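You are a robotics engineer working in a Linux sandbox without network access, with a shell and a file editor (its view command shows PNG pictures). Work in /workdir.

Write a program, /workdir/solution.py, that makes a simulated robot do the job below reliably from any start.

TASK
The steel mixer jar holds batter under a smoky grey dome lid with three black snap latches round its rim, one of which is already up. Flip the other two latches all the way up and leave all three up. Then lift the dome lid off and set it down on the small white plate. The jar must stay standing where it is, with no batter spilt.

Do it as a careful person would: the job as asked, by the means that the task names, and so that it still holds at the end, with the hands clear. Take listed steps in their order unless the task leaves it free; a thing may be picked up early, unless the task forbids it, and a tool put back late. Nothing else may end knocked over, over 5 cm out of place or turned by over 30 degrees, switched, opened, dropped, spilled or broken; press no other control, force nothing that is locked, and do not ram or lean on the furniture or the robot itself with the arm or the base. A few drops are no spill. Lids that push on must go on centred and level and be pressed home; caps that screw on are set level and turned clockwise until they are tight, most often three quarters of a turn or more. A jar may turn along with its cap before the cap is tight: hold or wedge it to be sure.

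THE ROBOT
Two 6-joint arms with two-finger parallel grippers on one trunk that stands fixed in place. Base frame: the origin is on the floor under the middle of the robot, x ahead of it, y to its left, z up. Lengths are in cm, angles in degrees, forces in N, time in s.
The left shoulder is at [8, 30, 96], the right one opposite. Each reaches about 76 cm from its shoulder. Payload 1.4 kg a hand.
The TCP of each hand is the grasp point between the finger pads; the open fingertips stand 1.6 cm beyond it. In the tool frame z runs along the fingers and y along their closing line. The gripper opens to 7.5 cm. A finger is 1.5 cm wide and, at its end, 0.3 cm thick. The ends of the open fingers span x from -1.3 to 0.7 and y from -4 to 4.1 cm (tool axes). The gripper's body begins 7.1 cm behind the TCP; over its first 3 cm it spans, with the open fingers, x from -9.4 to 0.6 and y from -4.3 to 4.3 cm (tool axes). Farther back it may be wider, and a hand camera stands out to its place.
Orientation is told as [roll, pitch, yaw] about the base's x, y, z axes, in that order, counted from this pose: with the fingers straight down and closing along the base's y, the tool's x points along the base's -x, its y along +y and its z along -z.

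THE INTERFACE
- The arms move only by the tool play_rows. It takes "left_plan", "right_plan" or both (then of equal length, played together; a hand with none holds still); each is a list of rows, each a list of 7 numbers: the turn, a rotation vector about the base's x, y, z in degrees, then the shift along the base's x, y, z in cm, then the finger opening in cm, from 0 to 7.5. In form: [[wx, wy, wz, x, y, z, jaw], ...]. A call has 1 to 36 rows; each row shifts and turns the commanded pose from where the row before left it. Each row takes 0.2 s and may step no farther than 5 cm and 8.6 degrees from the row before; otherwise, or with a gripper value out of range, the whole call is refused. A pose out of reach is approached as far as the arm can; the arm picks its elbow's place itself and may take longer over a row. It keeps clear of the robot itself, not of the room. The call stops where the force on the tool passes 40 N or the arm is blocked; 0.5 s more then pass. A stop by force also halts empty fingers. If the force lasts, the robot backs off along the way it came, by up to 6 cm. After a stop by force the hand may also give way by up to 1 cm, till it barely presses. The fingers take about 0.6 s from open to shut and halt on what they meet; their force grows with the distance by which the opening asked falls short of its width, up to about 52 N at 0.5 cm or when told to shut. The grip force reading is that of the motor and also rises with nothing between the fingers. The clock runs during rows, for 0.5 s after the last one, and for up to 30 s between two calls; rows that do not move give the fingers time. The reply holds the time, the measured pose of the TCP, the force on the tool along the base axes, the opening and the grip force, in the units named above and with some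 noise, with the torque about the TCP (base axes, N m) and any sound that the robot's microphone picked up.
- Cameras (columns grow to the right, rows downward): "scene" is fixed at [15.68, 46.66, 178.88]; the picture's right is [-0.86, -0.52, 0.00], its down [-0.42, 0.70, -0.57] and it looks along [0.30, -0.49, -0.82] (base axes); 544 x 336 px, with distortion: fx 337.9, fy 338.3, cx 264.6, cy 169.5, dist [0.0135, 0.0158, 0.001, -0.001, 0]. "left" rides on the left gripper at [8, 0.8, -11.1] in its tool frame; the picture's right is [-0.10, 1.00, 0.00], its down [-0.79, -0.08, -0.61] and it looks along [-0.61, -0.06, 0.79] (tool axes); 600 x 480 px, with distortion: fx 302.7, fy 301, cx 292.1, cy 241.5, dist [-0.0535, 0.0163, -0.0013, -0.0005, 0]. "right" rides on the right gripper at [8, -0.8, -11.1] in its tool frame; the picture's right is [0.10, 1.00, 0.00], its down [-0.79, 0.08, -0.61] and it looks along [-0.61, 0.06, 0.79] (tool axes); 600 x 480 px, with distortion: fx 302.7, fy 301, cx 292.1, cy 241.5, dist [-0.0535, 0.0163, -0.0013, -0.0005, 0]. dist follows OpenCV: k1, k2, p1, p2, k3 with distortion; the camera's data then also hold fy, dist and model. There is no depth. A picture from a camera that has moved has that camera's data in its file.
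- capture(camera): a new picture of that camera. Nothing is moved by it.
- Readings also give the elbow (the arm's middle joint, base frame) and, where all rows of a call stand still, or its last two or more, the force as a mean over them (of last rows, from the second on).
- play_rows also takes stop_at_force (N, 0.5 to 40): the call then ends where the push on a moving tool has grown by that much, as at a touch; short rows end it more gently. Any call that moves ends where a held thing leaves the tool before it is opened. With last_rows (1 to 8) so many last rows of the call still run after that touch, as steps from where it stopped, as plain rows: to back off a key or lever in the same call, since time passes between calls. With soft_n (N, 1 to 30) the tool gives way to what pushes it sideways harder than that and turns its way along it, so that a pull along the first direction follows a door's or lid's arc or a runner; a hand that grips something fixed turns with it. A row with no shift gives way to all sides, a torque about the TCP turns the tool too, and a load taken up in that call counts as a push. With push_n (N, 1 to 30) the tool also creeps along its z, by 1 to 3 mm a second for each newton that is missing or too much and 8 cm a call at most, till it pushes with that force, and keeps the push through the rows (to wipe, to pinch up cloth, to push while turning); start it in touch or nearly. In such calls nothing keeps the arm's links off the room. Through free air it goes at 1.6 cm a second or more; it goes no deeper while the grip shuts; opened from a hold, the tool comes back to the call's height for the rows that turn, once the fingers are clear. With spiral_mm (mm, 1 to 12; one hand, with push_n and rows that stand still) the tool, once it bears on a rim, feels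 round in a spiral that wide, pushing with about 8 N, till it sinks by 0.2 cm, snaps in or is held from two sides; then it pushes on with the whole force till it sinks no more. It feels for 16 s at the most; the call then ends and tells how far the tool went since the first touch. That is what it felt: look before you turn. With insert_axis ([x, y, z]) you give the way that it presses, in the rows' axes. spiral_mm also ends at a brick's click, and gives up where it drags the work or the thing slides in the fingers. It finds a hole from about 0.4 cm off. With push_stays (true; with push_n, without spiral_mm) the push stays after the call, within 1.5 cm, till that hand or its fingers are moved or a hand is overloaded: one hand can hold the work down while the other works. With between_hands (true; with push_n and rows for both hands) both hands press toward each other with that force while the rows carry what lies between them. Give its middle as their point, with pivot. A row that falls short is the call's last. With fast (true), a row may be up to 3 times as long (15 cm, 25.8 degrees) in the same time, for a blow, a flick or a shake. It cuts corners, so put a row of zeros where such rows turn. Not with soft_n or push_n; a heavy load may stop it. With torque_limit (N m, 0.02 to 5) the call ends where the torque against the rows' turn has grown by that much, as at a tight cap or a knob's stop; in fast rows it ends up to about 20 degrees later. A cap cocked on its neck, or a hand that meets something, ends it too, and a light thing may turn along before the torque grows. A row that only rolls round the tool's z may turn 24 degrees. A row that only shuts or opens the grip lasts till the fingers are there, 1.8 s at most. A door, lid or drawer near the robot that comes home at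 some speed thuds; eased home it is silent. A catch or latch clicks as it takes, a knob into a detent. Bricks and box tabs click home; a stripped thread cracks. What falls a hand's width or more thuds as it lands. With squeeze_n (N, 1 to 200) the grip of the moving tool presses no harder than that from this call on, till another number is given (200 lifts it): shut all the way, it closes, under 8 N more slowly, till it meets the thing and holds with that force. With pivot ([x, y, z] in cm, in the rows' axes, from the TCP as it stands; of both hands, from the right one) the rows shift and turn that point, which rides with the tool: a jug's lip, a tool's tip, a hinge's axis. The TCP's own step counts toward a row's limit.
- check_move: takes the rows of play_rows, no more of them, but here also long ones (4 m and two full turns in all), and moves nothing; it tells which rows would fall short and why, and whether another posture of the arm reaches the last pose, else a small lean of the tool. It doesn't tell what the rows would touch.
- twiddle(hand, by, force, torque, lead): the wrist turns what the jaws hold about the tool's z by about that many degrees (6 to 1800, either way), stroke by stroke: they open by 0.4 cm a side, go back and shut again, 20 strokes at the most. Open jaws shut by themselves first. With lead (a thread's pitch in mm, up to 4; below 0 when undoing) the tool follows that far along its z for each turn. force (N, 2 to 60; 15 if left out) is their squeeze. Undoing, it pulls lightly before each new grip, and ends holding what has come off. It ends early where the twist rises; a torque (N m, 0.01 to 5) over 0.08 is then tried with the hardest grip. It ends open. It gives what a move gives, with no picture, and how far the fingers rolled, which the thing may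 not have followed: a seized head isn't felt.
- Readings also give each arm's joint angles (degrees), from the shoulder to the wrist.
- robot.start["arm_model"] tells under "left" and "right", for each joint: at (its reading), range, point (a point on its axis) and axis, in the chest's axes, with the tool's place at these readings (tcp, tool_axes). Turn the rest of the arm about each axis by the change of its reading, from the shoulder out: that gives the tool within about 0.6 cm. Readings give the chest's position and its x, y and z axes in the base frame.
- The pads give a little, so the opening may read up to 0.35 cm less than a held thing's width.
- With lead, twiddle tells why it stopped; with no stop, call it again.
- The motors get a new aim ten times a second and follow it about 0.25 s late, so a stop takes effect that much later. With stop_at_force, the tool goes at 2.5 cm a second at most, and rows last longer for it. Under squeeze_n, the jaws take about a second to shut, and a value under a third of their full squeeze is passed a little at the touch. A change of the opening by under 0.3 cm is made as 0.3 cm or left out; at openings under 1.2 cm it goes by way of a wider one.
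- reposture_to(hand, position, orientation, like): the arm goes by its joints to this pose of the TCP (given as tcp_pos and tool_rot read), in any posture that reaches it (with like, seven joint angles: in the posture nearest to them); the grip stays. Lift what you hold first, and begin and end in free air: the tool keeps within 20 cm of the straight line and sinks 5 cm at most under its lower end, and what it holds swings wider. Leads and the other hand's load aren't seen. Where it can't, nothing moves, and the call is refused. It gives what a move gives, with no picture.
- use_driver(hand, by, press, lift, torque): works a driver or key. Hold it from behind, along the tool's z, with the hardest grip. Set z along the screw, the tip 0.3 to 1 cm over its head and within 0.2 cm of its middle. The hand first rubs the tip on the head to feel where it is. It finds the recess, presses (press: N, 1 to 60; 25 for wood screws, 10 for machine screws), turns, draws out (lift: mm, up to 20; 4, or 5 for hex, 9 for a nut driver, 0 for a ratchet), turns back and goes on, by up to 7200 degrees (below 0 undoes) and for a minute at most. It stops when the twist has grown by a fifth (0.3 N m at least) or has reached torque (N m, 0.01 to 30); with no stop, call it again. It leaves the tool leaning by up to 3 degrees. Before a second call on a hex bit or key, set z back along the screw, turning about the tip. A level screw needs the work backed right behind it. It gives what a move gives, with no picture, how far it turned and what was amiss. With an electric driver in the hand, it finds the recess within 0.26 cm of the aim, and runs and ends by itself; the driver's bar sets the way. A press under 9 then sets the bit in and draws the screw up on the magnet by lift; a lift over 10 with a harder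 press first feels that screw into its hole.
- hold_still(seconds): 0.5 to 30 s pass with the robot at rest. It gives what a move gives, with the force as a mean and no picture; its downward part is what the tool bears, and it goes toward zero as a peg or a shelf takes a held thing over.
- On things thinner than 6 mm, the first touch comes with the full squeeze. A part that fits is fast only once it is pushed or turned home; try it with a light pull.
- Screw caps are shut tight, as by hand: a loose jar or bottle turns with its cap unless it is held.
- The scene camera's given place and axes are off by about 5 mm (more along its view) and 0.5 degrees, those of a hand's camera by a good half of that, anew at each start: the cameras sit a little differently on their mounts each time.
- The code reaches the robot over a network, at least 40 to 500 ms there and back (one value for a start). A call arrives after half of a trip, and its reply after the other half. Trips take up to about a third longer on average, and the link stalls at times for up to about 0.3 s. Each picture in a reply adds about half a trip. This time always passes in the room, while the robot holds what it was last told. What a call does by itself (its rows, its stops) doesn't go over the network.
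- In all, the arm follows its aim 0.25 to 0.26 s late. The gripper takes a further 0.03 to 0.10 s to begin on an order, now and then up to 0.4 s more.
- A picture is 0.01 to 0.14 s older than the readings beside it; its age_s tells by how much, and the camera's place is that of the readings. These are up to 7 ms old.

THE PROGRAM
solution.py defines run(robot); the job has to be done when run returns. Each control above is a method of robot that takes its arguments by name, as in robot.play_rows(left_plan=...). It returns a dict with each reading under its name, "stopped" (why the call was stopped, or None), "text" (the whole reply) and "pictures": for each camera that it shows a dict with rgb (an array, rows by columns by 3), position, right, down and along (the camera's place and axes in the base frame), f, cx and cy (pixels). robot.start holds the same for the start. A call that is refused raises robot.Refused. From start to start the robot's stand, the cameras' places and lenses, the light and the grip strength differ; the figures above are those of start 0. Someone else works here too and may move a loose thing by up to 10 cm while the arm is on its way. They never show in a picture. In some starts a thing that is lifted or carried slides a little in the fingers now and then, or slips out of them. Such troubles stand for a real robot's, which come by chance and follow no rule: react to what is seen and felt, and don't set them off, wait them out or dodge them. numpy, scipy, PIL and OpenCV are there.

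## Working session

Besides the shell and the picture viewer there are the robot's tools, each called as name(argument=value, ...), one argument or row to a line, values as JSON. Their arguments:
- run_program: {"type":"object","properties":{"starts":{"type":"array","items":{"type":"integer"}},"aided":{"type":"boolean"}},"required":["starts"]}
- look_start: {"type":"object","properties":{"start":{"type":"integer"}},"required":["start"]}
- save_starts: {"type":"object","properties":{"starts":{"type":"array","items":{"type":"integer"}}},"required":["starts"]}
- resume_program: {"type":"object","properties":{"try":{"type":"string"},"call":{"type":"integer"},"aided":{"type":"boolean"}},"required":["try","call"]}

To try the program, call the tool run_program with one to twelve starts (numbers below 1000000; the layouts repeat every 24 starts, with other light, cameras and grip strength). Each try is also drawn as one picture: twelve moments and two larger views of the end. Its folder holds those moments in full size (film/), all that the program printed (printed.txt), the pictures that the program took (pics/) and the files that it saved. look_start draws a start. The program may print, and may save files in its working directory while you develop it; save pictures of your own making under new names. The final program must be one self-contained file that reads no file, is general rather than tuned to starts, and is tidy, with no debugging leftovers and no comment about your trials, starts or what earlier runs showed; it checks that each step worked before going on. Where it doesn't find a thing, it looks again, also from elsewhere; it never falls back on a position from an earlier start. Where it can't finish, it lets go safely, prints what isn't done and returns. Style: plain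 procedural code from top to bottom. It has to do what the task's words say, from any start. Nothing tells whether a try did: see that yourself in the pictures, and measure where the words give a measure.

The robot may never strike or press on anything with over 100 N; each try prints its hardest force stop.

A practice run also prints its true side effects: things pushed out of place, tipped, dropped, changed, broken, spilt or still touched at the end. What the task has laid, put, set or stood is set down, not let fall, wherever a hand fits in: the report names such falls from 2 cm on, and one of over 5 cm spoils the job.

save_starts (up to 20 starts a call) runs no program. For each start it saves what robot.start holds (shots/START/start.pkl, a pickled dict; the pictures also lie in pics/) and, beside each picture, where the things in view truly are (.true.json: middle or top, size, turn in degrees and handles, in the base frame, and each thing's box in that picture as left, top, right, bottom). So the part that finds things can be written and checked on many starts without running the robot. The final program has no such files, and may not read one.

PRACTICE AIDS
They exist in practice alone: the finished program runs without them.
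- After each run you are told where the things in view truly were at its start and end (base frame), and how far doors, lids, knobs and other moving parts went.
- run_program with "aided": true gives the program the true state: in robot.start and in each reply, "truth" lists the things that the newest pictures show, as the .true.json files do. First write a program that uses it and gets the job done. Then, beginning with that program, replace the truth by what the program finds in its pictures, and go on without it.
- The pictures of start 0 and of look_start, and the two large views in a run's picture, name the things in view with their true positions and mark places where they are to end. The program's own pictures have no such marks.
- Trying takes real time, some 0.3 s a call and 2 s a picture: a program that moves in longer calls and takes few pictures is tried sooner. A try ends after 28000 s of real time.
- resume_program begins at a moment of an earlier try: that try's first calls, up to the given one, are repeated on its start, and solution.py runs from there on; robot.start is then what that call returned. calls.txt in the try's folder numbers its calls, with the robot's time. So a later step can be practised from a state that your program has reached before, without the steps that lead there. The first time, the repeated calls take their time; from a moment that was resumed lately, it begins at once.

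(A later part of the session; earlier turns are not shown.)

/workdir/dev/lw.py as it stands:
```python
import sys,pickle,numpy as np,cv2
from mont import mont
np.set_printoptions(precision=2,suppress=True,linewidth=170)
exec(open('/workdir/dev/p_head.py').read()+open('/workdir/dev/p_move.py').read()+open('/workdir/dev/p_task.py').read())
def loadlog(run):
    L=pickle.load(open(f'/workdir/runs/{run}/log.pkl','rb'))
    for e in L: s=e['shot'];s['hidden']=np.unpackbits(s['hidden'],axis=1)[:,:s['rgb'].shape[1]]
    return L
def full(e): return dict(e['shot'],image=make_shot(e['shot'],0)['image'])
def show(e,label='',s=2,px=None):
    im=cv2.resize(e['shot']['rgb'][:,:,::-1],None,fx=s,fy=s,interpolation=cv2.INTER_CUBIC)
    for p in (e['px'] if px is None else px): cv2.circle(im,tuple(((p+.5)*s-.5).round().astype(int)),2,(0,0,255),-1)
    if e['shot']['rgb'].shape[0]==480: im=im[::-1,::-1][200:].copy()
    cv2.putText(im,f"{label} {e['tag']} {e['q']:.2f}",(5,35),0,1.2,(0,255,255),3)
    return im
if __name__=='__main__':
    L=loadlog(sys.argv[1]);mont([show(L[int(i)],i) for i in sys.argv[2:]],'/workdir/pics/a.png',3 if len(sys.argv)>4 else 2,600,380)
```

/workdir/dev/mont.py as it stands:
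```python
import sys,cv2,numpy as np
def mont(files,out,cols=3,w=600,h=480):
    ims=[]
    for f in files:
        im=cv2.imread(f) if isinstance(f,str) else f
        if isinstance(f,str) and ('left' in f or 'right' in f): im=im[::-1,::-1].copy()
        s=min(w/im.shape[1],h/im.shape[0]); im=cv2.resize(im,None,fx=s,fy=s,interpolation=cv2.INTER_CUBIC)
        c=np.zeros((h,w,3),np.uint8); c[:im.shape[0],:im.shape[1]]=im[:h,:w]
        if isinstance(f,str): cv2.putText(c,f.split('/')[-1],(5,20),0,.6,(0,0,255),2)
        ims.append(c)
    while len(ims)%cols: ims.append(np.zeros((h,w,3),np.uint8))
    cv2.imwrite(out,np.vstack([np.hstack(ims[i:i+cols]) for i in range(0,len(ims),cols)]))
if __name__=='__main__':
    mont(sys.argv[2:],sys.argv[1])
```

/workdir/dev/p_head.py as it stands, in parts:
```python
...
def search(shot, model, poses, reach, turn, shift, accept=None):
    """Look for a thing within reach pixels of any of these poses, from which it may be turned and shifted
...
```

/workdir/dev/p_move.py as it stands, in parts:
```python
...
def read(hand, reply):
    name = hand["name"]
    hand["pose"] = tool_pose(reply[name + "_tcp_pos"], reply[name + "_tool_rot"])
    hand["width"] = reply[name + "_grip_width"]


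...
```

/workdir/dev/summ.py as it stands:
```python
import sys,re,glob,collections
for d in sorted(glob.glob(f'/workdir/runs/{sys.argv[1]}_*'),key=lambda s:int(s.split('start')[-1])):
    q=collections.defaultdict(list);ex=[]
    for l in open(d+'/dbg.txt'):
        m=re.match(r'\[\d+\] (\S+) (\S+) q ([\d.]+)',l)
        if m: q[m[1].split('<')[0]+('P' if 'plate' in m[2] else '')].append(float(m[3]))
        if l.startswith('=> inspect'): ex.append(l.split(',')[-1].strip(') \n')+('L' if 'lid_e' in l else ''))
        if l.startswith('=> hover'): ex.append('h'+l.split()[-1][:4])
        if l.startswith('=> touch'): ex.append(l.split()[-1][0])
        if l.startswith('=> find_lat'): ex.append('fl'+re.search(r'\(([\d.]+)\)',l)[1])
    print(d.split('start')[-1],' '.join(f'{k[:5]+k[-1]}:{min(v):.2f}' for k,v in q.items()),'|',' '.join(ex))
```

run_program(
  starts=[100,101,102,103,104,105,106,107,108,109],
)

```text
start 100: the program ran to its end; ended at 160 s after 121 calls; force stops 0; side effects: none; picture: runs/019_start100/film.png
truly, at the start (base frame, cm): back lid clamp middle [51.7, -10.9, 107.8], turned to -0.0 degrees (shut 0.0, open 115.0); right lid clamp middle [51.8, 3.0, 107.8], turned to -0.0 degrees (shut 0.0, open 115.0); mixer jar middle [57.4, -4.3, 99.4], turned -13.0 degrees; side plate middle [44.0, 22.0, 91.0], turned -90.0 degrees; potato stick middle [64.0, -42.5, 93.3], turned 58.0 degrees; purple spoon middle [69.9, 27.2, 90.7], turned -6.0 degrees; dome lid middle [56.0, -4.0, 111.7], turned -13.0 degrees; potato stick middle [65.6, -47.3, 92.2], turned -17.0 degrees; potato stick middle [66.1, -45.5, 92.9], turned -2.0 degrees; lid stopper middle [56.3, -4.1, 117.1], turned -13.0 degrees; potato stick middle [66.7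, -48.5, 92.5], turned -5.0 degrees; potato stick middle [66.9, -43.3, 92.3], turned -23.0 degrees
truly, at the end (base frame, cm): back lid clamp middle [45.0, 13.1, 95.4], turned to 114.4 degrees (shut 0.0, open 115.0); right lid clamp middle [36.8, 25.4, 94.8], turned to 114.6 degrees (shut 0.0, open 115.0); mixer jar middle [57.5, -4.4, 99.4], turned -13.0 degrees; lid stopper middle [44.6, 21.9, 101.1], turned 21.0 degrees; dome lid middle [44.6, 21.7, 95.6], turned 21.0 degrees; side plate middle [44.0, 22.0, 91.0], turned -90.0 degrees; front lid clamp middle [51.8, 26.5, 95.4], turned to 113.6 degrees (shut 0.0, open 115.0); potato stick middle [64.0, -42.5, 93.3], turned 58.0 degrees; potato stick middle [66.1, -45.5, 92.9], turned -2.0 degrees; potato stick middle [66.9, -43.3, 92.3], turned -23.0 degrees; potato stick middle [65.6, -47.3, 92.2], turned -17.0 degrees; potato stick middle [66.9, -44.2, 92.1], turned -20.0 degrees; potato stick middle [67.6, -41.8, 92.0], turned -22.0 degrees; scalloped glass bowl middle [67.0, -44.5, 92.6], turned -90.0 degrees; potato stick middle [66.3, -46.3, 91.9], turned -15.0 degrees; potato stick middle [67.5, -45.5, 92.1], turned -19.0 degrees
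truly, parts that move: back lid clamp turns from 0 (shut) to 115 (open) degrees: -0 at the start, -0 to 115 on the way, 114.4 at the end; right lid clamp turns from 0 (shut) to 115 (open) degrees: -0 at the start, -0 to 115 on the way, 114.6 at the end; front lid clamp turns from 0 (shut) to 115 (open) degrees: 114.8 at the start, 113.6 to 114.8 on the way, 113.6 at the end
Done: the three latches are up and the lid lies on the plate.

start 101: the program ran to its end; ended at 170 s after 129 calls; force stops 0; side effects: none; picture: runs/019_start101/film.png
truly, at the start (base frame, cm): back lid clamp middle [51.7, -5.9, 107.8], turned to -0.0 degrees (shut 0.0, open 115.0); right lid clamp middle [51.8, 8.0, 107.8], turned to -0.0 degrees (shut 0.0, open 115.0); mixer jar middle [57.4, 0.7, 99.4], turned -13.0 degrees; side plate middle [44.0, 27.0, 91.0], turned -90.0 degrees; dome lid middle [56.0, 1.0, 111.7], turned -13.0 degrees; lid stopper middle [56.3, 0.9, 117.1], turned -13.0 degrees; potato stick middle [64.0, -37.5, 93.3], turned 58.0 degrees; purple spoon middle [69.9, 32.2, 90.7], turned -6.0 degrees; potato stick middle [65.6, -42.3, 92.2], turned -17.0 degrees; potato stick middle [66.1, -40.5, 92.9], turned -2.0 degrees; potato stick middle [66.7, -43.5, 92.5], turned -5.0 degrees; black board middle [62.0, 1.9, 90.4], turned -50.0 degrees; potato stick middle [66.9, -38.3, 92.3], turned -23.0 degrees
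truly, at the end (base frame, cm): back lid clamp middle [45.5, 18.2, 95.3], turned to 114.1 degrees (shut 0.0, open 115.0); right lid clamp middle [37.0, 30.3, 94.7], turned to 114.4 degrees (shut 0.0, open 115.0); mixer jar middle [57.5, 0.5, 99.4], turned -14.0 degrees; lid stopper middle [44.8, 27.0, 101.1], turned 23.0 degrees; dome lid middle [44.9, 26.8, 95.6], turned 23.0 degrees; side plate middle [44.1, 26.9, 91.0], turned -89.0 degrees; front lid clamp middle [52.0, 31.8, 95.6], turned to 113.6 degrees (shut 0.0, open 115.0); potato stick middle [64.0, -37.5, 93.3], turned 58.0 degrees; potato stick middle [66.1, -40.5, 92.9], turned -2.0 degrees; potato stick middle [65.6, -42.3, 92.2], turned -17.0 degrees; potato stick middle [66.9, -38.3, 92.3], turned -23.0 degrees; potato stick middle [66.9, -39.2, 92.1], turned -20.0 degrees; potato stick middle [66.3, -41.3, 91.9], turned -15.0 degrees; scalloped glass bowl middle [67.0, -39.5, 92.6], turned -90.0 degrees; potato stick middle [66.7, -43.5, 92.5], turned -5.0 degrees; potato stick middle [67.5, -40.5, 92.1], turned -19.0 degrees
truly, parts that move: back lid clamp turns from 0 (shut) to 115 (open) degrees: -0 at the start, -0 to 115 on the way, 114.1 at the end; right lid clamp turns from 0 (shut) to 115 (open) degrees: -0 at the start, -0 to 115 on the way, 114.4 at the end; front lid clamp turns from 0 (shut) to 115 (open) degrees: 114.8 at the start, 113.6 to 114.8 on the way, 113.6 at the end
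Done: the three latches are up and the lid lies on the plate.

start 102: the program ran to its end; ended at 197 s after 132 calls; force stops 0; side effects: none; picture: runs/019_start102/film.png
truly, at the start (base frame, cm): back lid clamp middle [56.7, -5.9, 107.8], turned to -0.0 degrees (shut 0.0, open 115.0); right lid clamp middle [56.8, 8.0, 107.8], turned to -0.0 degrees (shut 0.0, open 115.0); mixer jar middle [62.4, 0.7, 99.4], turned -13.0 degrees; side plate middle [49.0, 27.0, 91.0], turned -90.0 degrees; right pot cupboard door middle [38.9, -32.4, 51.0], turned to 0.0 degrees (shut 0.0, open 108.0); potato stick middle [69.0, -37.5, 93.3], turned 58.0 degrees; potato stick middle [71.1, -40.5, 92.9], turned -2.0 degrees; potato stick middle [70.6, -42.3, 92.2], turned -17.0 degrees; potato stick middle [71.9, -38.3, 92.3], turned -23.0 degrees; potato stick middle [71.9, -39.2, 92.1], turned -20.0 degrees; potato stick middle [71.3, -41.3, 91.9], turned -15.0 degrees; potato stick middle [72.6, -36.8, 92.0], turned -22.0 degrees; left pot cupboard door middle [38.9, 12.4, 51.0], turned to 0.0 degrees (shut 0.0, open 108.0); scalloped glass bowl middle [72.0, -39.5, 92.6], turned -90.0 degrees; potato stick middle [72.5, -40.5, 92.1], turned -19.0 degrees; potato stick middle [71.7, -43.5, 92.5], turned -5.0 degrees
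truly, at the end (base frame, cm): back lid clamp middle [49.9, 18.2, 95.3], turned to 114.2 degrees (shut 0.0, open 115.0); right lid clamp middle [41.8, 30.6, 94.7], turned to 114.4 degrees (shut 0.0, open 115.0); mixer jar middle [62.3, 0.5, 99.4], turned -17.0 degrees; lid stopper middle [49.6, 27.0, 101.1], turned 21.0 degrees; dome lid middle [49.6, 26.9, 95.6], turned 21.0 degrees; side plate middle [49.0, 27.0, 91.0], turned -90.0 degrees; front lid clamp middle [56.9, 31.6, 95.5], turned to 113.4 degrees (shut 0.0, open 115.0); potato stick middle [69.0, -37.5, 93.3], turned 58.0 degrees; potato stick middle [71.1, -40.5, 92.9], turned -2.0 degrees; potato stick middle [70.6, -42.3, 92.2], turned -17.0 degrees; potato stick middle [71.9, -38.3, 92.3], turned -23.0 degrees; potato stick middle [71.9, -39.2, 92.1], turned -20.0 degrees; potato stick middle [71.3, -41.3, 91.9], turned -15.0 degrees; scalloped glass bowl middle [72.0, -39.5, 92.6], turned -90.0 degrees; potato stick middle [72.6, -36.8, 92.0], turned -22.0 degrees; potato stick middle [71.7, -43.5, 92.5], turned -5.0 degrees
truly, parts that move: back lid clamp turns from 0 (shut) to 115 (open) degrees: -0 at the start, -0 to 115 on the way, 114.2 at the end; right lid clamp turns from 0 (shut) to 115 (open) degrees: -0 at the start, -0 to 115 on the way, 114.4 at the end; right pot cupboard door turns from 0 (shut) to 108 (open) degrees: 0 at the start, 0 to 0 on the way, 0 at the end; left pot cupboard door turns from 0 (shut) to 108 (open) degrees: 0 at the start, 0 to 0 on the way, 0 at the end; front lid clamp turns from 0 (shut) to 115 (open) degrees: 114.8 at the start, 113.4 to 114.8 on the way, 113.4 at the end
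Done: the three latches are up and the lid lies on the plate.

start 103: the program ran to its end; ended at 162 s after 132 calls; force stops 0; side effects: none; picture: runs/019_start103/film.png
truly, at the start (base frame, cm): back lid clamp middle [51.7, -10.9, 107.8], turned to -0.0 degrees (shut 0.0, open 115.0); right lid clamp middle [51.8, 3.0, 107.8], turned to -0.0 degrees (shut 0.0, open 115.0); mixer jar middle [57.4, -4.3, 99.4], turned -13.0 degrees; side plate middle [44.0, 22.0, 91.0], turned -90.0 degrees; potato stick middle [64.0, -42.5, 93.3], turned 58.0 degrees; purple spoon middle [69.9, 27.2, 90.7], turned -6.0 degrees; dome lid middle [56.0, -4.0, 111.7], turned -13.0 degrees; potato stick middle [65.6, -47.3, 92.2], turned -17.0 degrees; potato stick middle [66.1, -45.5, 92.9], turned -2.0 degrees; potato stick middle [66.3, -46.3, 91.9], turned -15.0 degrees; potato stick middle [66.7, -48.5, 92.5], turned -5.0 degrees; potato stick middle [66.9, -43.3, 92.3], turned -23.0 degrees; potato stick middle [66.9, -44.2, 92.1], turned -20.0 degrees; lid stopper middle [56.3, -4.1, 117.1], turned -13.0 degrees; scalloped glass bowl middle [67.0, -44.5, 92.6], turned -90.0 degrees
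truly, at the end (base frame, cm): back lid clamp middle [45.5, 13.4, 95.2], turned to 114.3 degrees (shut 0.0, open 115.0); right lid clamp middle [36.5, 25.1, 94.8], turned to 114.5 degrees (shut 0.0, open 115.0); mixer jar middle [57.3, -4.4, 99.4], turned -11.0 degrees; lid stopper middle [44.5, 22.1, 101.1], turned 25.0 degrees; dome lid middle [44.5, 22.0, 95.6], turned 25.0 degrees; front lid clamp middle [51.4, 27.3, 95.4], turned to 113.7 degrees (shut 0.0, open 115.0); side plate middle [44.0, 22.0, 91.0], turned -90.0 degrees; potato stick middle [64.0, -42.5, 93.3], turned 58.0 degrees; potato stick middle [66.1, -45.5, 92.9], turned -2.0 degrees; potato stick middle [66.9, -43.3, 92.3], turned -23.0 degrees; potato stick middle [65.6, -47.3, 92.2], turned -17.0 degrees; potato stick middle [66.9, -44.2, 92.1], turned -20.0 degrees; potato stick middle [67.6, -41.8, 92.0], turned -22.0 degrees; scalloped glass bowl middle [67.0, -44.5, 92.6], turned -90.0 degrees; potato stick middle [66.3, -46.3, 91.9], turned -15.0 degrees; potato stick middle [67.5, -45.5, 92.1], turned -19.0 degrees
truly, parts that move: back lid clamp turns from 0 (shut) to 115 (open) degrees: -0 at the start, -0 to 115 on the way, 114.3 at the end; right lid clamp turns from 0 (shut) to 115 (open) degrees: -0 at the start, -0 to 115 on the way, 114.5 at the end; front lid clamp turns from 0 (shut) to 115 (open) degrees: 114.8 at the start, 113.7 to 114.8 on the way, 113.7 at the end
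Done: the three latches are up and the lid lies on the plate.

start 104: the program ran to its end; ended at 316 s after 138 calls; force stops 0; side effects: none; picture: runs/019_start104/film.png
truly, at the start (base frame, cm): back lid clamp middle [51.7, -5.9, 107.8], turned to -0.0 degrees (shut 0.0, open 115.0); right lid clamp middle [51.8, 8.0, 107.8], turned to -0.0 degrees (shut 0.0, open 115.0); mixer jar middle [57.4, 0.7, 99.4], turned -13.0 degrees; side plate middle [44.0, 27.0, 91.0], turned -90.0 degrees; dome lid middle [56.0, 1.0, 111.7], turned -13.0 degrees; lid stopper middle [56.3, 0.9, 117.1], turned -13.0 degrees; purple spoon middle [69.9, 32.2, 90.7], turned -6.0 degrees; potato stick middle [64.0, -37.5, 93.3], turned 58.0 degrees; black board middle [62.0, 1.9, 90.4], turned -50.0 degrees; potato stick middle [65.6, -42.3, 92.2], turned -17.0 degrees; potato stick middle [66.1, -40.5, 92.9], turned -2.0 degrees; potato stick middle [66.7, -43.5, 92.5], turned -5.0 degrees; potato stick middle [66.3, -41.3, 91.9], turned -15.0 degrees
truly, at the end (base frame, cm): back lid clamp middle [45.2, 18.2, 95.3], turned to 114.3 degrees (shut 0.0, open 115.0); right lid clamp middle [36.8, 30.4, 94.7], turned to 113.6 degrees (shut 0.0, open 115.0); mixer jar middle [57.5, 0.9, 99.4], turned -13.0 degrees; lid stopper middle [44.6, 27.0, 101.1], turned 22.0 degrees; dome lid middle [44.7, 26.9, 95.6], turned 22.0 degrees; side plate middle [44.0, 27.0, 91.0], turned -90.0 degrees; front lid clamp middle [51.8, 31.8, 95.5], turned to 113.6 degrees (shut 0.0, open 115.0); potato stick middle [64.0, -37.5, 93.3], turned 58.0 degrees; potato stick middle [66.1, -40.5, 92.9], turned -2.0 degrees; potato stick middle [65.6, -42.3, 92.2],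 turned -17.0 degrees; potato stick middle [66.9, -38.3, 92.3], turned -23.0 degrees; potato stick middle [66.9, -39.2, 92.1], turned -20.0 degrees; potato stick middle [66.3, -41.3, 91.9], turned -15.0 degrees; scalloped glass bowl middle [67.0, -39.5, 92.6], turned -90.0 degrees; potato stick middle [67.6, -36.8, 92.0], turned -22.0 degrees; potato stick middle [66.7, -43.5, 92.5], turned -5.0 degrees
truly, parts that move: back lid clamp turns from 0 (shut) to 115 (open) degrees: -0 at the start, -0 to 115 on the way, 114.3 at the end; right lid clamp turns from 0 (shut) to 115 (open) degrees: -0 at the start, -0 to 115 on the way, 113.6 at the end; front lid clamp turns from 0 (shut) to 115 (open) degrees: 114.8 at the start, 113.6 to 114.8 on the way, 113.6 at the end
Done: the three latches are up and the lid lies on the plate.

start 105: the program ran to its end; ended at 195 s after 138 calls; force stops 0; side effects: none; picture: runs/019_start105/film.png
truly, at the start (base frame, cm): back lid clamp middle [56.7, -5.9, 107.8], turned to -0.0 degrees (shut 0.0, open 115.0); right lid clamp middle [56.8, 8.0, 107.8], turned to -0.0 degrees (shut 0.0, open 115.0); mixer jar middle [62.4, 0.7, 99.4], turned -13.0 degrees; side plate middle [49.0, 27.0, 91.0], turned -90.0 degrees; right pot cupboard door middle [38.9, -32.4, 51.0], turned to 0.0 degrees (shut 0.0, open 108.0); potato stick middle [69.0, -37.5, 93.3], turned 58.0 degrees; potato stick middle [71.1, -40.5, 92.9], turned -2.0 degrees; potato stick middle [70.6, -42.3, 92.2], turned -17.0 degrees; potato stick middle [71.9, -38.3, 92.3], turned -23.0 degrees; left pot cupboard door middle [38.9, 12.4, 51.0], turned to 0.0 degrees (shut 0.0, open 108.0); potato stick middle [71.9, -39.2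, 92.1], turned -20.0 degrees; scalloped glass bowl middle [72.0, -39.5, 92.6], turned -90.0 degrees; potato stick middle [72.5, -40.5, 92.1], turned -19.0 degrees; potato stick middle [71.7, -43.5, 92.5], turned -5.0 degrees; potato stick middle [73.9, -36.1, 92.1], turned -26.0 degrees; potato stick middle [74.1, -38.2, 92.3], turned -21.0 degrees
truly, at the end (base frame, cm): back lid clamp middle [49.6, 18.1, 95.3], turned to 114.1 degrees (shut 0.0, open 115.0); right lid clamp middle [41.9, 30.7, 94.8], turned to 113.5 degrees (shut 0.0, open 115.0); mixer jar middle [62.4, 0.5, 99.4], turned -12.0 degrees; lid stopper middle [49.6, 27.0, 101.1], turned 19.0 degrees; dome lid middle [49.6, 26.8, 95.6], turned 19.0 degrees; side plate middle [49.0, 27.0, 91.0], turned -90.0 degrees; front lid clamp middle [57.0, 31.3, 95.4], turned to 113.1 degrees (shut 0.0, open 115.0); potato stick middle [69.0, -37.5, 93.3], turned 58.0 degrees; potato stick middle [71.1, -40.5, 92.9], turned -2.0 degrees; potato stick middle [70.6, -42.3, 92.2], turned -17.0 degrees; potato stick middle [71.9, -38.3, 92.3], turned -23.0 degrees; potato stick middle [71.9, -39.2, 92.1], turned -20.0 degrees; potato stick middle [71.3, -41.3, 91.9], turned -15.0 degrees; scalloped glass bowl middle [72.0, -39.5, 92.6], turned -90.0 degrees; potato stick middle [71.7, -43.5, 92.5], turned -5.0 degrees; potato stick middle [72.5, -40.5, 92.1], turned -19.0 degrees
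truly, parts that move: back lid clamp turns from 0 (shut) to 115 (open) degrees: -0 at the start, -0 to 115 on the way, 114.1 at the end; right lid clamp turns from 0 (shut) to 115 (open) degrees: -0 at the start, -0 to 115 on the way, 113.5 at the end; right pot cupboard door turns from 0 (shut) to 108 (open) degrees: 0 at the start, 0 to 0 on the way, 0 at the end; left pot cupboard door turns from 0 (shut) to 108 (open) degrees: 0 at the start, 0 to 0 on the way, 0 at the end; front lid clamp turns from 0 (shut) to 115 (open) degrees: 114.8 at the start, 113.1 to 114.8 on the way, 113.1 at the end
Done: the three latches are up and the lid lies on the plate.

start 106: the program ran to its end; ended at 190 s after 132 calls; force stops 0; side effects: none; picture: runs/019_start106/film.png
truly, at the start (base frame, cm): back lid clamp middle [51.7, -10.9, 107.8], turned to -0.0 degrees (shut 0.0, open 115.0); right lid clamp middle [51.8, 3.0, 107.8], turned to -0.0 degrees (shut 0.0, open 115.0); mixer jar middle [57.4, -4.3, 99.4], turned -13.0 degrees; side plate middle [44.0, 22.0, 91.0], turned -90.0 degrees; potato stick middle [64.0, -42.5, 93.3], turned 58.0 degrees; potato stick middle [65.6, -47.3, 92.2], turned -17.0 degrees; potato stick middle [66.1, -45.5, 92.9], turned -2.0 degrees; purple spoon middle [69.9, 27.2, 90.7], turned -6.0 degrees; dome lid middle [56.0, -4.0, 111.7], turned -13.0 degrees; potato stick middle [66.3, -46.3, 91.9], turned -15.0 degrees; potato stick middle [66.7, -48.5, 92.5], turned -5.0 degrees; potato stick middle [66.9, -43.3, 92.3], turned -23.0 degrees; potato stick middle [66.9, -44.2, 92.1], turned -20.0 degrees; scalloped glass bowl middle [67.0, -44.5, 92.6], turned -90.0 degrees; potato stick middle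 [67.5, -45.5, 92.1], turned -19.0 degrees; potato stick middle [67.2, -48.9, 91.0], turned -2.0 degrees
truly, at the end (base frame, cm): back lid clamp middle [45.1, 13.0, 95.4], turned to 114.2 degrees (shut 0.0, open 115.0); right lid clamp middle [36.7, 25.1, 94.8], turned to 114.4 degrees (shut 0.0, open 115.0); mixer jar middle [57.3, -4.4, 99.4], turned -13.0 degrees; lid stopper middle [44.6, 21.9, 101.1], turned 22.0 degrees; dome lid middle [44.6, 21.6, 95.6], turned 22.0 degrees; side plate middle [44.0, 22.0, 91.0], turned -90.0 degrees; front lid clamp middle [51.7, 26.6, 95.3], turned to 113.0 degrees (shut 0.0, open 115.0); potato stick middle [64.0, -42.5, 93.3], turned 58.0 degrees; potato stick middle [66.1, -45.5, 92.9], turned -2.0 degrees; potato stick middle [66.9, -43.3, 92.3], turned -23.0 degrees; potato stick middle [65.6, -47.3, 92.2], turned -17.0 degrees; potato stick middle [66.9, -44.2, 92.1], turned -20.0 degrees; potato stick middle [67.6, -41.8, 92.0], turned -22.0 degrees; scalloped glass bowl middle [67.0, -44.5, 92.6], turned -90.0 degrees; potato stick middle [66.3, -46.3, 91.9], turned -15.0 degrees; potato stick middle [67.5, -45.5, 92.1], turned -19.0 degrees
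truly, parts that move: back lid clamp turns from 0 (shut) to 115 (open) degrees: -0 at the start, -0 to 115 on the way, 114.2 at the end; right lid clamp turns from 0 (shut) to 115 (open) degrees: -0 at the start, -0 to 115 on the way, 114.4 at the end; front lid clamp turns from 0 (shut) to 115 (open) degrees: 114.8 at the start, 113 to 114.8 on the way, 113 at the end
Done: the three latches are up and the lid lies on the plate.

start 107: the program ran to its end; ended at 216 s after 134 calls; force stops 0; side effects: none; picture: runs/019_start107/film.png
truly, at the start (base frame, cm): back lid clamp middle [51.7, -5.9, 107.8], turned to -0.0 degrees (shut 0.0, open 115.0); right lid clamp middle [51.8, 8.0, 107.8], turned to -0.0 degrees (shut 0.0, open 115.0); mixer jar middle [57.4, 0.7, 99.4], turned -13.0 degrees; side plate middle [44.0, 27.0, 91.0], turned -90.0 degrees; potato stick middle [64.0, -37.5, 93.3], turned 58.0 degrees; potato stick middle [65.6, -42.3, 92.2], turned -17.0 degrees; potato stick middle [66.1, -40.5, 92.9], turned -2.0 degrees; potato stick middle [66.7, -43.5, 92.5], turned -5.0 degrees; potato stick middle [66.3, -41.3, 91.9], turned -15.0 degrees; potato stick middle [66.9, -39.2, 92.1], turned -20.0 degrees
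truly, at the end (base frame, cm): back lid clamp middle [45.3, 18.4, 95.2], turned to 113.9 degrees (shut 0.0, open 115.0); right lid clamp middle [36.4, 30.2, 94.8], turned to 114.2 degrees (shut 0.0, open 115.0); mixer jar middle [57.5, 0.6, 99.4], turned -14.0 degrees; lid stopper middle [44.5, 27.1, 101.1], turned 25.0 degrees; dome lid middle [44.5, 27.0, 95.6], turned 25.0 degrees; side plate middle [44.0, 27.0, 91.0], turned -90.0 degrees; front lid clamp middle [51.4, 32.2, 95.4], turned to 113.5 degrees (shut 0.0, open 115.0); potato stick middle [64.0, -37.5, 93.3], turned 58.0 degrees; potato stick middle [66.1, -40.5, 92.9], turned -2.0 degrees; potato stick middle [65.6, -42.3, 92.2], turned -17.0 degrees; potato stick middle [66.9, -38.3, 92.3], turned -23.0 degrees; potato stick middle [66.9, -39.2, 92.1], turned -20.0 degrees; potato stick middle [66.3, -41.3, 91.9], turned -15.0 degrees; scalloped glass bowl middle [67.0, -39.5, 92.6], turned -90.0 degrees; potato stick middle [67.6, -36.8, 92.0], turned -22.0 degrees; potato stick middle [66.7, -43.5, 92.5], turned -5.0 degrees
truly, parts that move: back lid clamp turns from 0 (shut) to 115 (open) degrees: -0 at the start, -0 to 115 on the way, 113.9 at the end; right lid clamp turns from 0 (shut) to 115 (open) degrees: -0 at the start, -0 to 115 on the way, 114.2 at the end; front lid clamp turns from 0 (shut) to 115 (open) degrees: 114.8 at the start, 113.5 to 114.8 on the way, 113.5 at the end
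Done: the three latches are up and the lid lies on the plate.

start 108: the program ran to its end; ended at 230 s after 131 calls; force stops 0; side effects: none; picture: runs/019_start108/film.png
truly, at the start (base frame, cm): back lid clamp middle [51.7, -10.9, 107.8], turned to -0.0 degrees (shut 0.0, open 115.0); right lid clamp middle [51.8, 3.0, 107.8], turned to -0.0 degrees (shut 0.0, open 115.0); mixer jar middle [57.4, -4.3, 99.4], turned -13.0 degrees; side plate middle [44.0, 22.0, 91.0], turned -90.0 degrees; potato stick middle [64.0, -42.5, 93.3], turned 58.0 degrees; purple spoon middle [69.9, 27.2, 90.7], turned -6.0 degrees; dome lid middle [56.0, -4.0, 111.7], turned -13.0 degrees; potato stick middle [65.6, -47.3, 92.2], turned -17.0 degrees; potato stick middle [66.1, -45.5, 92.9], turned -2.0 degrees; potato stick middle [66.7, -48.5, 92.5], turned -5.0 degrees; potato stick middle [66.3, -46.3, 91.9], turned -15.0 degrees; lid stopper middle [56.3, -4.1, 117.1], turned -13.0 degrees; potato stick middle [66.9, -43.3, 92.3], turned -23.0 degrees; potato stick middle [66.9, -44.2, 92.1], turned -20.0 degrees; scalloped glass bowl middle [67.0, -44.5, 92.6], turned -90.0 degrees
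truly, at the end (base frame, cm): back lid clamp middle [44.7, 13.1, 95.3], turned to 113.9 degrees (shut 0.0, open 115.0); right lid clamp middle [36.8, 25.5, 94.8], turned to 114.0 degrees (shut 0.0, open 115.0); mixer jar middle [57.6, -4.4, 99.4], turned -13.0 degrees; lid stopper middle [44.6, 21.9, 101.1], turned 20.0 degrees; dome lid middle [44.5, 21.7, 95.6], turned 20.0 degrees; side plate middle [44.0, 22.0, 91.0], turned -90.0 degrees; front lid clamp middle [51.9, 26.4, 95.3], turned to 113.3 degrees (shut 0.0, open 115.0); potato stick middle [64.0, -42.5, 93.3], turned 58.0 degrees; potato stick middle [66.1, -45.5, 92.9], turned -2.0 degrees; potato stick middle [66.9, -43.3, 92.3], turned -23.0 degrees; potato stick middle [65.6, -47.3, 92.2], turned -17.0 degrees; potato stick middle [66.9, -44.2, 92.1], turned -20.0 degrees; potato stick middle [67.6, -41.8, 92.0], turned -22.0 degrees; scalloped glass bowl middle [67.0, -44.5, 92.6], turned -90.0 degrees; potato stick middle [66.3, -46.3, 91.9], turned -15.0 degrees; potato stick middle [67.5, -45.5, 92.1], turned -19.0 degrees
truly, parts that move: back lid clamp turns from 0 (shut) to 115 (open) degrees: -0 at the start, -0 to 115 on the way, 113.9 at the end; right lid clamp turns from 0 (shut) to 115 (open) degrees: -0 at the start, -0 to 115 on the way, 114 at the end; front lid clamp turns from 0 (shut) to 115 (open) degrees: 114.8 at the start, 113.3 to 114.8 on the way, 113.3 at the end
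Done: the three latches are up and the lid lies on the plate.

start 109: the program ran to its end; ended at 183 s after 129 calls; force stops 0; side effects: none; picture: runs/019_start109/film.png
truly, at the start (base frame, cm): back lid clamp middle [51.7, -5.9, 107.8], turned to -0.0 degrees (shut 0.0, open 115.0); right lid clamp middle [51.8, 8.0, 107.8], turned to -0.0 degrees (shut 0.0, open 115.0); mixer jar middle [57.4, 0.7, 99.4], turned -13.0 degrees; side plate middle [44.0, 27.0, 91.0], turned -90.0 degrees; dome lid middle [56.0, 1.0, 111.7], turned -13.0 degrees; lid stopper middle [56.3, 0.9, 117.1], turned -13.0 degrees; purple spoon middle [69.9, 32.2, 90.7], turned -6.0 degrees; potato stick middle [64.0, -37.5, 93.3], turned 58.0 degrees; potato stick middle [65.6, -42.3, 92.2], turned -17.0 degrees; black board middle [62.0, 1.9, 90.4], turned -50.0 degrees; potato stick middle [66.1, -40.5, 92.9], turned -2.0 degrees; potato stick middle [66.7, -43.5, 92.5], turned -5.0 degrees
truly, at the end (base frame, cm): back lid clamp middle [45.0, 17.8, 95.6], turned to 114.4 degrees (shut 0.0, open 115.0); right lid clamp middle [36.7, 30.1, 94.7], turned to 114.2 degrees (shut 0.0, open 115.0); mixer jar middle [57.8, 0.7, 99.4], turned -13.0 degrees; lid stopper middle [44.6, 26.8, 101.1], turned 22.0 degrees; dome lid middle [44.6, 26.5, 95.6], turned 22.0 degrees; side plate middle [44.0, 27.0, 91.0], turned -90.0 degrees; front lid clamp middle [51.8, 31.4, 95.3], turned to 113.1 degrees (shut 0.0, open 115.0); potato stick middle [64.0, -37.5, 93.3], turned 58.0 degrees; potato stick middle [66.1, -40.5, 92.9], turned -2.0 degrees; potato stick middle [65.6, -42.3, 92.2], turned -17.0 degrees; potato stick middle [66.9, -38.3, 92.3],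 turned -23.0 degrees; potato stick middle [66.9, -39.2, 92.1], turned -20.0 degrees; potato stick middle [66.3, -41.3, 91.9], turned -15.0 degrees; scalloped glass bowl middle [67.0, -39.5, 92.6], turned -90.0 degrees; potato stick middle [67.6, -36.8, 92.0], turned -22.0 degrees; potato stick middle [66.7, -43.5, 92.5], turned -5.0 degrees
truly, parts that move: back lid clamp turns from 0 (shut) to 115 (open) degrees: -0 at the start, -0 to 115 on the way, 114.4 at the end; right lid clamp turns from 0 (shut) to 115 (open) degrees: -0 at the start, -0 to 115 on the way, 114.2 at the end; front lid clamp turns from 0 (shut) to 115 (open) degrees: 114.8 at the start, 113.1 to 114.8 on the way, 113.1 at the end
Done: the three latches are up and the lid lies on the plate.
```

```bash
cd /workdir/dev; mkdir -p ok1; cp p_head.py p_move.py p_task.py ok1/; python summ.py 019; grep -h 'heard' ../runs/019_*/dbg.txt | sed 's/.*\[\(.\)heard/\1/; s/^  #[0-9]* \([a-z_<]*\).*\[/\1 /' | cut -c1-70 | sort | uniq -c | sort -rn | head; grep -c 'fall short' ../runs/019_*/dbg.txt | tr '\n' ' '
```

```text
100 searcr:0.49 inspet:0.48 follow:0.40 searcP:0.30 checkd:0.46 liftt:0.50 sightP:0.49 hoverP:0.42 lies_e:0.46 lies_P:0.00 | fl28.7 0 115 0 115 fl22.2 115 h3.06 T
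101 searcr:0.56 inspet:0.46 follow:0.44 searcP:0.30 checkd:0.42 liftt:0.49 sightP:0.49 hoverP:0.39 lies_e:0.46 lies_P:0.37 | fl35.7 0 115 0 115 fl22.6 115 h3.47 T
102 searcr:0.52 inspet:0.49 follow:0.41 searcP:0.51 checkd:0.52 liftt:0.46 sightP:0.46 hoverP:0.46 lies_e:0.45 lies_P:0.50 | fl35.1 0 115 0 115 fl23.4 115 h2.97 T
103 searcr:0.48 inspet:0.42 follow:0.38 searcP:0.52 checkd:0.44 liftt:0.47 sightP:0.47 hoverP:0.46 lies_e:0.46 lies_P:0.43 | fl35.4 0 115 0 115 fl22.7 115 h3.49 T
     12 ': pop']
      2 ': snap']
../runs/019_start100/dbg.txt:0 ../runs/019_start101/dbg.txt:0 ../runs/019_start102/dbg.txt:2 ../runs/019_start103/dbg.txt:0 ../runs/019_start104/dbg.txt:0 ../runs/019_start105/dbg.txt:2 ../runs/019_start106/dbg.txt:0 ../runs/019_start107/dbg.txt:0 ../runs/019_start108/dbg.txt:0 ../runs/019_start109/dbg.txt:0 Traceback (most recent call last):
  File "/workdir/dev/summ.py", line 10, in <module>
    if l.startswith('=> find_lat'): ex.append('fl'+re.search(r'\(([\d.]+)\)',l)[1])
                                                   ~~~~~~~~~~~~~~~~~~~~~~~~~~~~^^^
TypeError: 'NoneType' object is not subscriptable
```

View /workdir/runs/019_start107/film.png

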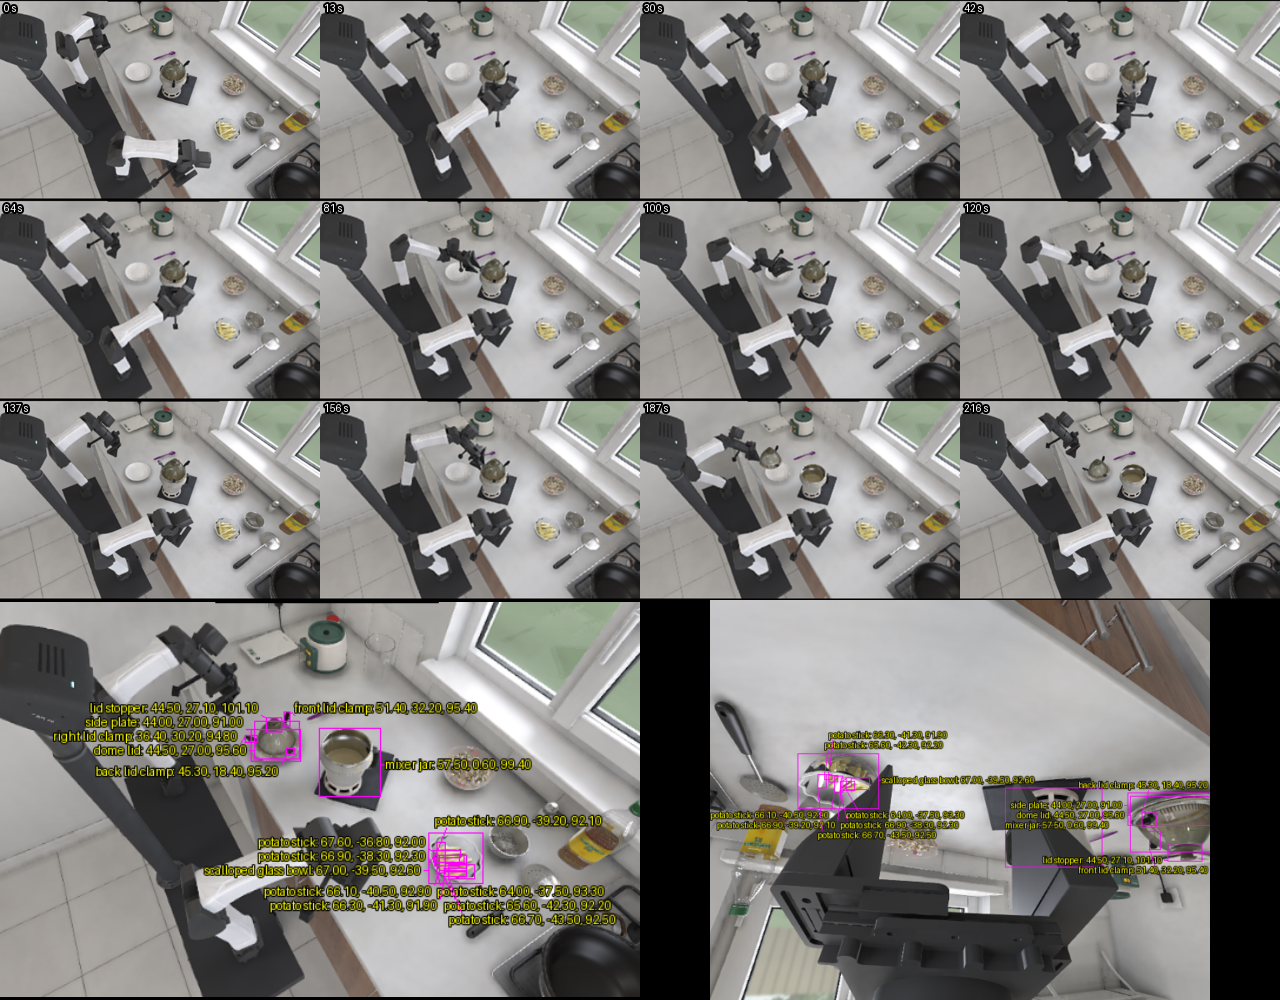

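```bash
cd /workdir/dev; sed -i "s/re.search(r'\\\\(([\\\\d.]+)\\\\)',l)\[1\]/re.search(r'\\\\((-?[\\\\d.]+)',l.replace('np.float64(',''))[1]/" summ.py; python summ.py 019 | tail -6; grep -E 'search_counter|find_lat' ../runs/019_start104/dbg.txt | cut -c1-130; grep 'lies_on' ../runs/019_start10[01]/dbg.txt | grep -v '#' | cut -c26-130
```

```text
100 searcr:0.49 inspet:0.48 follow:0.40 searcP:0.30 checkd:0.46 liftt:0.50 sightP:0.49 hoverP:0.42 lies_e:0.46 lies_P:0.00 | fl28.7 0 115 0 115 fl22.2 115 h3.06 T
101 searcr:0.56 inspet:0.46 follow:0.44 searcP:0.30 checkd:0.42 liftt:0.49 sightP:0.49 hoverP:0.39 lies_e:0.46 lies_P:0.37 | fl35.7 0 115 0 115 fl22.6 115 h3.47 T
102 searcr:0.52 inspet:0.49 follow:0.41 searcP:0.51 checkd:0.52 liftt:0.46 sightP:0.46 hoverP:0.46 lies_e:0.45 lies_P:0.50 | fl35.1 0 115 0 115 fl23.4 115 h2.97 T
103 searcr:0.48 inspet:0.42 follow:0.38 searcP:0.52 checkd:0.44 liftt:0.47 sightP:0.47 hoverP:0.46 lies_e:0.46 lies_P:0.43 | fl35.4 0 115 0 115 fl22.7 115 h3.49 T
[0] search_counter<find_lid jar_edges q 0.31 at [ 74.85  42.02 111.34] az 0 tilt 0.5
=> find_latches (np.float64(-6.3), [(108, False), (-132, True), (-12, False)])
[1] search_counter<find_lid lid_edges q 0.38 at [ 51.51 -18.83 110.21] az 0 tilt 0.2
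=> find_latches (np.float64(-6.2), [(117, True), (-123, False), (-3, False)])
[2] search_counter<find_lid lid_edges q 0.47 at [76.78 27.17 92.46] az 0 tilt 0.2
=> find_latches (np.float64(-1.9), [(99, False), (-141, True), (-21, False)])
[3] search_counter<find_lid jar_edges q 0.26 at [ 57.73 -42.59  98.4 ] az -1 tilt 7.5
[4] search_counter<find_lid lid_edges q 0.4 at [ 72.65 -34.4  104.86] az 0 tilt 3.1
=> find_latches (np.float64(-1.1), [(15, False), (135, False), (-105, False)])
[5] search_counter<find_lid lid_edges q 0.42 at [ 57.01 -41.24  98.51] az -1 tilt 4.9
=> find_latches (np.float64(3.2), [(104, True), (-136, False), (-16, False)])
[6] search_counter<find_lid jar_edges q 0.22 at [ 77.86 -21.01 106.24] az 1 tilt 3.1
[7] search_counter<find_lid lid_edges q 0.31 at [ 72.52  35.47 108.3 ] az 1 tilt 1.0
=> find_latches (np.float64(-2.6), [(118, True), (-122, False), (-2, False)])
[8] search_counter<find_lid lid_edges q 0.26 at [69.36 43.81 88.13] az 2 tilt 2.9
[9] search_counter<find_lid jar_edges q 0.45 at [ 55.16   1.62 108.2 ] az -1 tilt 3.6
=> find_latches (np.float64(15.7), [(-1, True), (119, False), (-121, False)])
[45] search_counter<find_plate plate_edges q 0.33 at [68.89 40.96 93.33] az 0 tilt 0.5
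[46] search_counter<find_plate plate_edges q 0.55 at [44.16 27.74 91.55] az 0 tilt 3.5
[47] search_counter<find_plate plate_edges q 0.51 at [41.74 26.32 87.54] az 1 tilt 4.1
[48] search_counter<find_lid jar_edges q 0.31 at [ 76.6   45.67 109.74] az 0 tilt 0.0
=> find_latches (np.float64(-5.5), [(81, False), (-159, True), (-39, False)])
[49] search_counter<find_lid lid_edges q 0.37 at [ 54.24 -15.81 110.1 ] az 0 tilt 0.2
=> find_latches (np.float64(0.3), [(111, True), (-129, False), (-9, False)])
[50] search_counter<find_lid lid_edges q 0.42 at [60.31 18.69 94.77] az 0 tilt 0.7
=> find_latches (np.float64(0.4), [(9, False), (129, True), (-111, False)])
[51] search_counter<find_lid jar_edges q 0.32 at [ 62.63 -37.11 101.18] az -2 tilt 5.5
=> find_latches (np.float64(0.0), [(55, False), (175, True), (-65, False)])
[52] search_counter<find_lid lid_edges q 0.36 at [ 59.55 -45.47  98.06] az -2 tilt 7.2
=> find_latches (np.float64(1.9), [(78, False), (-161, False), (-42, False)])
[53] search_counter<find_lid lid_edges q 0.38 at [ 57.66 -41.77  98.45] az -1 tilt 4.7
=> find_latches (np.float64(4.1), [(105, True), (-136, False), (-16, False)])
[54] search_counter<find_lid jar_edges q 0.22 at [ 74.6  -21.67 106.98] az 1 tilt 2.5
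[55] search_counter<find_lid lid_edges q 0.31 at [ 73.64  37.31 109.48] az -1 tilt 0.8
=> find_latches (np.float64(-2.8), [(107, False), (-133, False), (-13, False)])
[56] search_counter<find_lid lid_edges q 0.26 at [57.  -5.9 87.5] az -1 tilt 5.2
[57] search_counter<find_lid jar_edges q 0.45 at [ 55.15   1.83 108.2 ] az 1 tilt 3.5
=> find_latches (np.float64(6.1), [(118, True), (-122, True), (-2, True)])
[58] search_counter<find_lid lid_edges q 0.63 at [ 58.43  -2.38 106.34] az 1 tilt 3.9
=> find_latches (np.float64(0.7), [(118, True), (-122, True), (-2, True)])
[59] search_counter<find_lid lid_edges q 0.38 at [ 68.52 -44.56  93.36] az -2 tilt 0.7
=> find_latches (np.float64(-6.0), [(91, True), (-149, True), (-29, False)])
[60] search_counter<find_lid jar_edges q 0.43 at [ 55.33   0.59 106.28] az 1 tilt 3.2
=> find_latches (np.float64(4.2), [(118, True), (-122, True), (-2, True)])
[61] search_counter<find_lid lid_edges q 0.51 at [ 56.75   3.44 105.05] az -1 tilt 4.6
=> find_latches (np.float64(11.3), [(2, False), (122, True), (-118, True)])
txt:[58] lies_on_plate<move_lid <lambda> q 0.64 at [44.57 21.31 94.16] az 156 tilt 5.9
txt:[59] lies_on_plate<move_lid plate_edges q 0.35 at [43.94 21.39 92.5 ] az 0 tilt 3.7
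txt:[60] lies_on_plate<move_lid plate_edges q 0.0 at [32.63  9.16 92.57] az 0 tilt 0.0
txt:[61] lies_on_plate<move_lid <lambda> q 0.46 at [44.57 20.88 94.39] az 155 tilt 6.1
txt:[62] lies_on_plate<move_lid plate_edges q 0.61 at [44.13 20.86 92.42] az 0 tilt 4.1
txt:=> lies_on_plate True
txt:[67] lies_on_plate<move_lid <lambda> q 0.65 at [45.34 26.07 92.  ] az 156 tilt 2.1
txt:[68] lies_on_plate<move_lid plate_edges q 0.37 at [45.52 26.43 89.73] az 0 tilt 1.1
txt:[69] lies_on_plate<move_lid <lambda> q 0.46 at [44.57 25.61 92.26] az 156 tilt 5.1
txt:[70] lies_on_plate<move_lid plate_edges q 0.59 at [43.79 25.56 90.31] az 2 tilt 3.6
txt:=> lies_on_plate TrueTraceback (most recent call last):
  File "/workdir/dev/summ.py", line 10, in <module>
    if l.startswith('=> find_lat'): ex.append('fl'+re.search(r'\(([\d.]+)\)',l)[1])
                                                   ~~~~~~~~~~~~~~~~~~~~~~~~~~~~^^^
TypeError: 'NoneType' object is not subscriptable
```

```bash
cd /workdir/dev; python - <<'E'
s=open('summ.py').read()
s=s[:s.index("        if l.startswith('=> find_lat')")]+"        if l.startswith('=> find_lat'): ex.append('fl'+re.search(r'-?\\d+\\.\\d',l)[0])\n"+s[s.index("    print(d.split"):]
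open('summ.py','w').write(s)
E
python summ.py 019 | tail -5;  python lw.py 019_start104 0 3 6 9 57 61
```

```text
105 searcr:0.52 inspet:0.36 follow:0.37 searcP:0.31 checkd:0.42 liftt:0.42 sightP:0.45 hoverP:0.41 lies_e:0.40 lies_P:0.41 | fl36.5 0 115 0 115 fl28.0 115 h3.00 T
106 searcr:0.44 inspet:0.42 follow:0.41 searcP:0.53 checkd:0.25 liftt:0.46 sightP:0.45 hoverP:0.43 lies_e:0.41 lies_P:0.46 | fl33.5 0 115 0 115 fl23.9 115 h3.26 T
107 searcr:0.47 inspet:0.40 follow:0.37 searcP:0.53 checkd:0.46 liftt:0.44 sightP:0.50 hoverP:0.42 lies_e:0.41 lies_P:0.37 | fl27.3 0 115 0 115 fl21.5 115 h3.26 T
108 searcr:0.49 inspet:0.46 follow:0.40 searcP:0.53 checkd:0.48 liftt:0.50 sightP:0.48 hoverP:0.43 lies_e:0.44 lies_P:0.41 | fl31.0 0 115 0 115 fl25.0 115 h3.56 T
109 searcr:0.40 inspet:0.48 follow:0.40 searcP:0.27 checkd:0.45 liftt:0.55 sightP:0.54 hoverP:0.48 lies_e:0.49 lies_P:0.39 | fl27.5 0 115 0 115 fl22.7 115 h2.74 T
```

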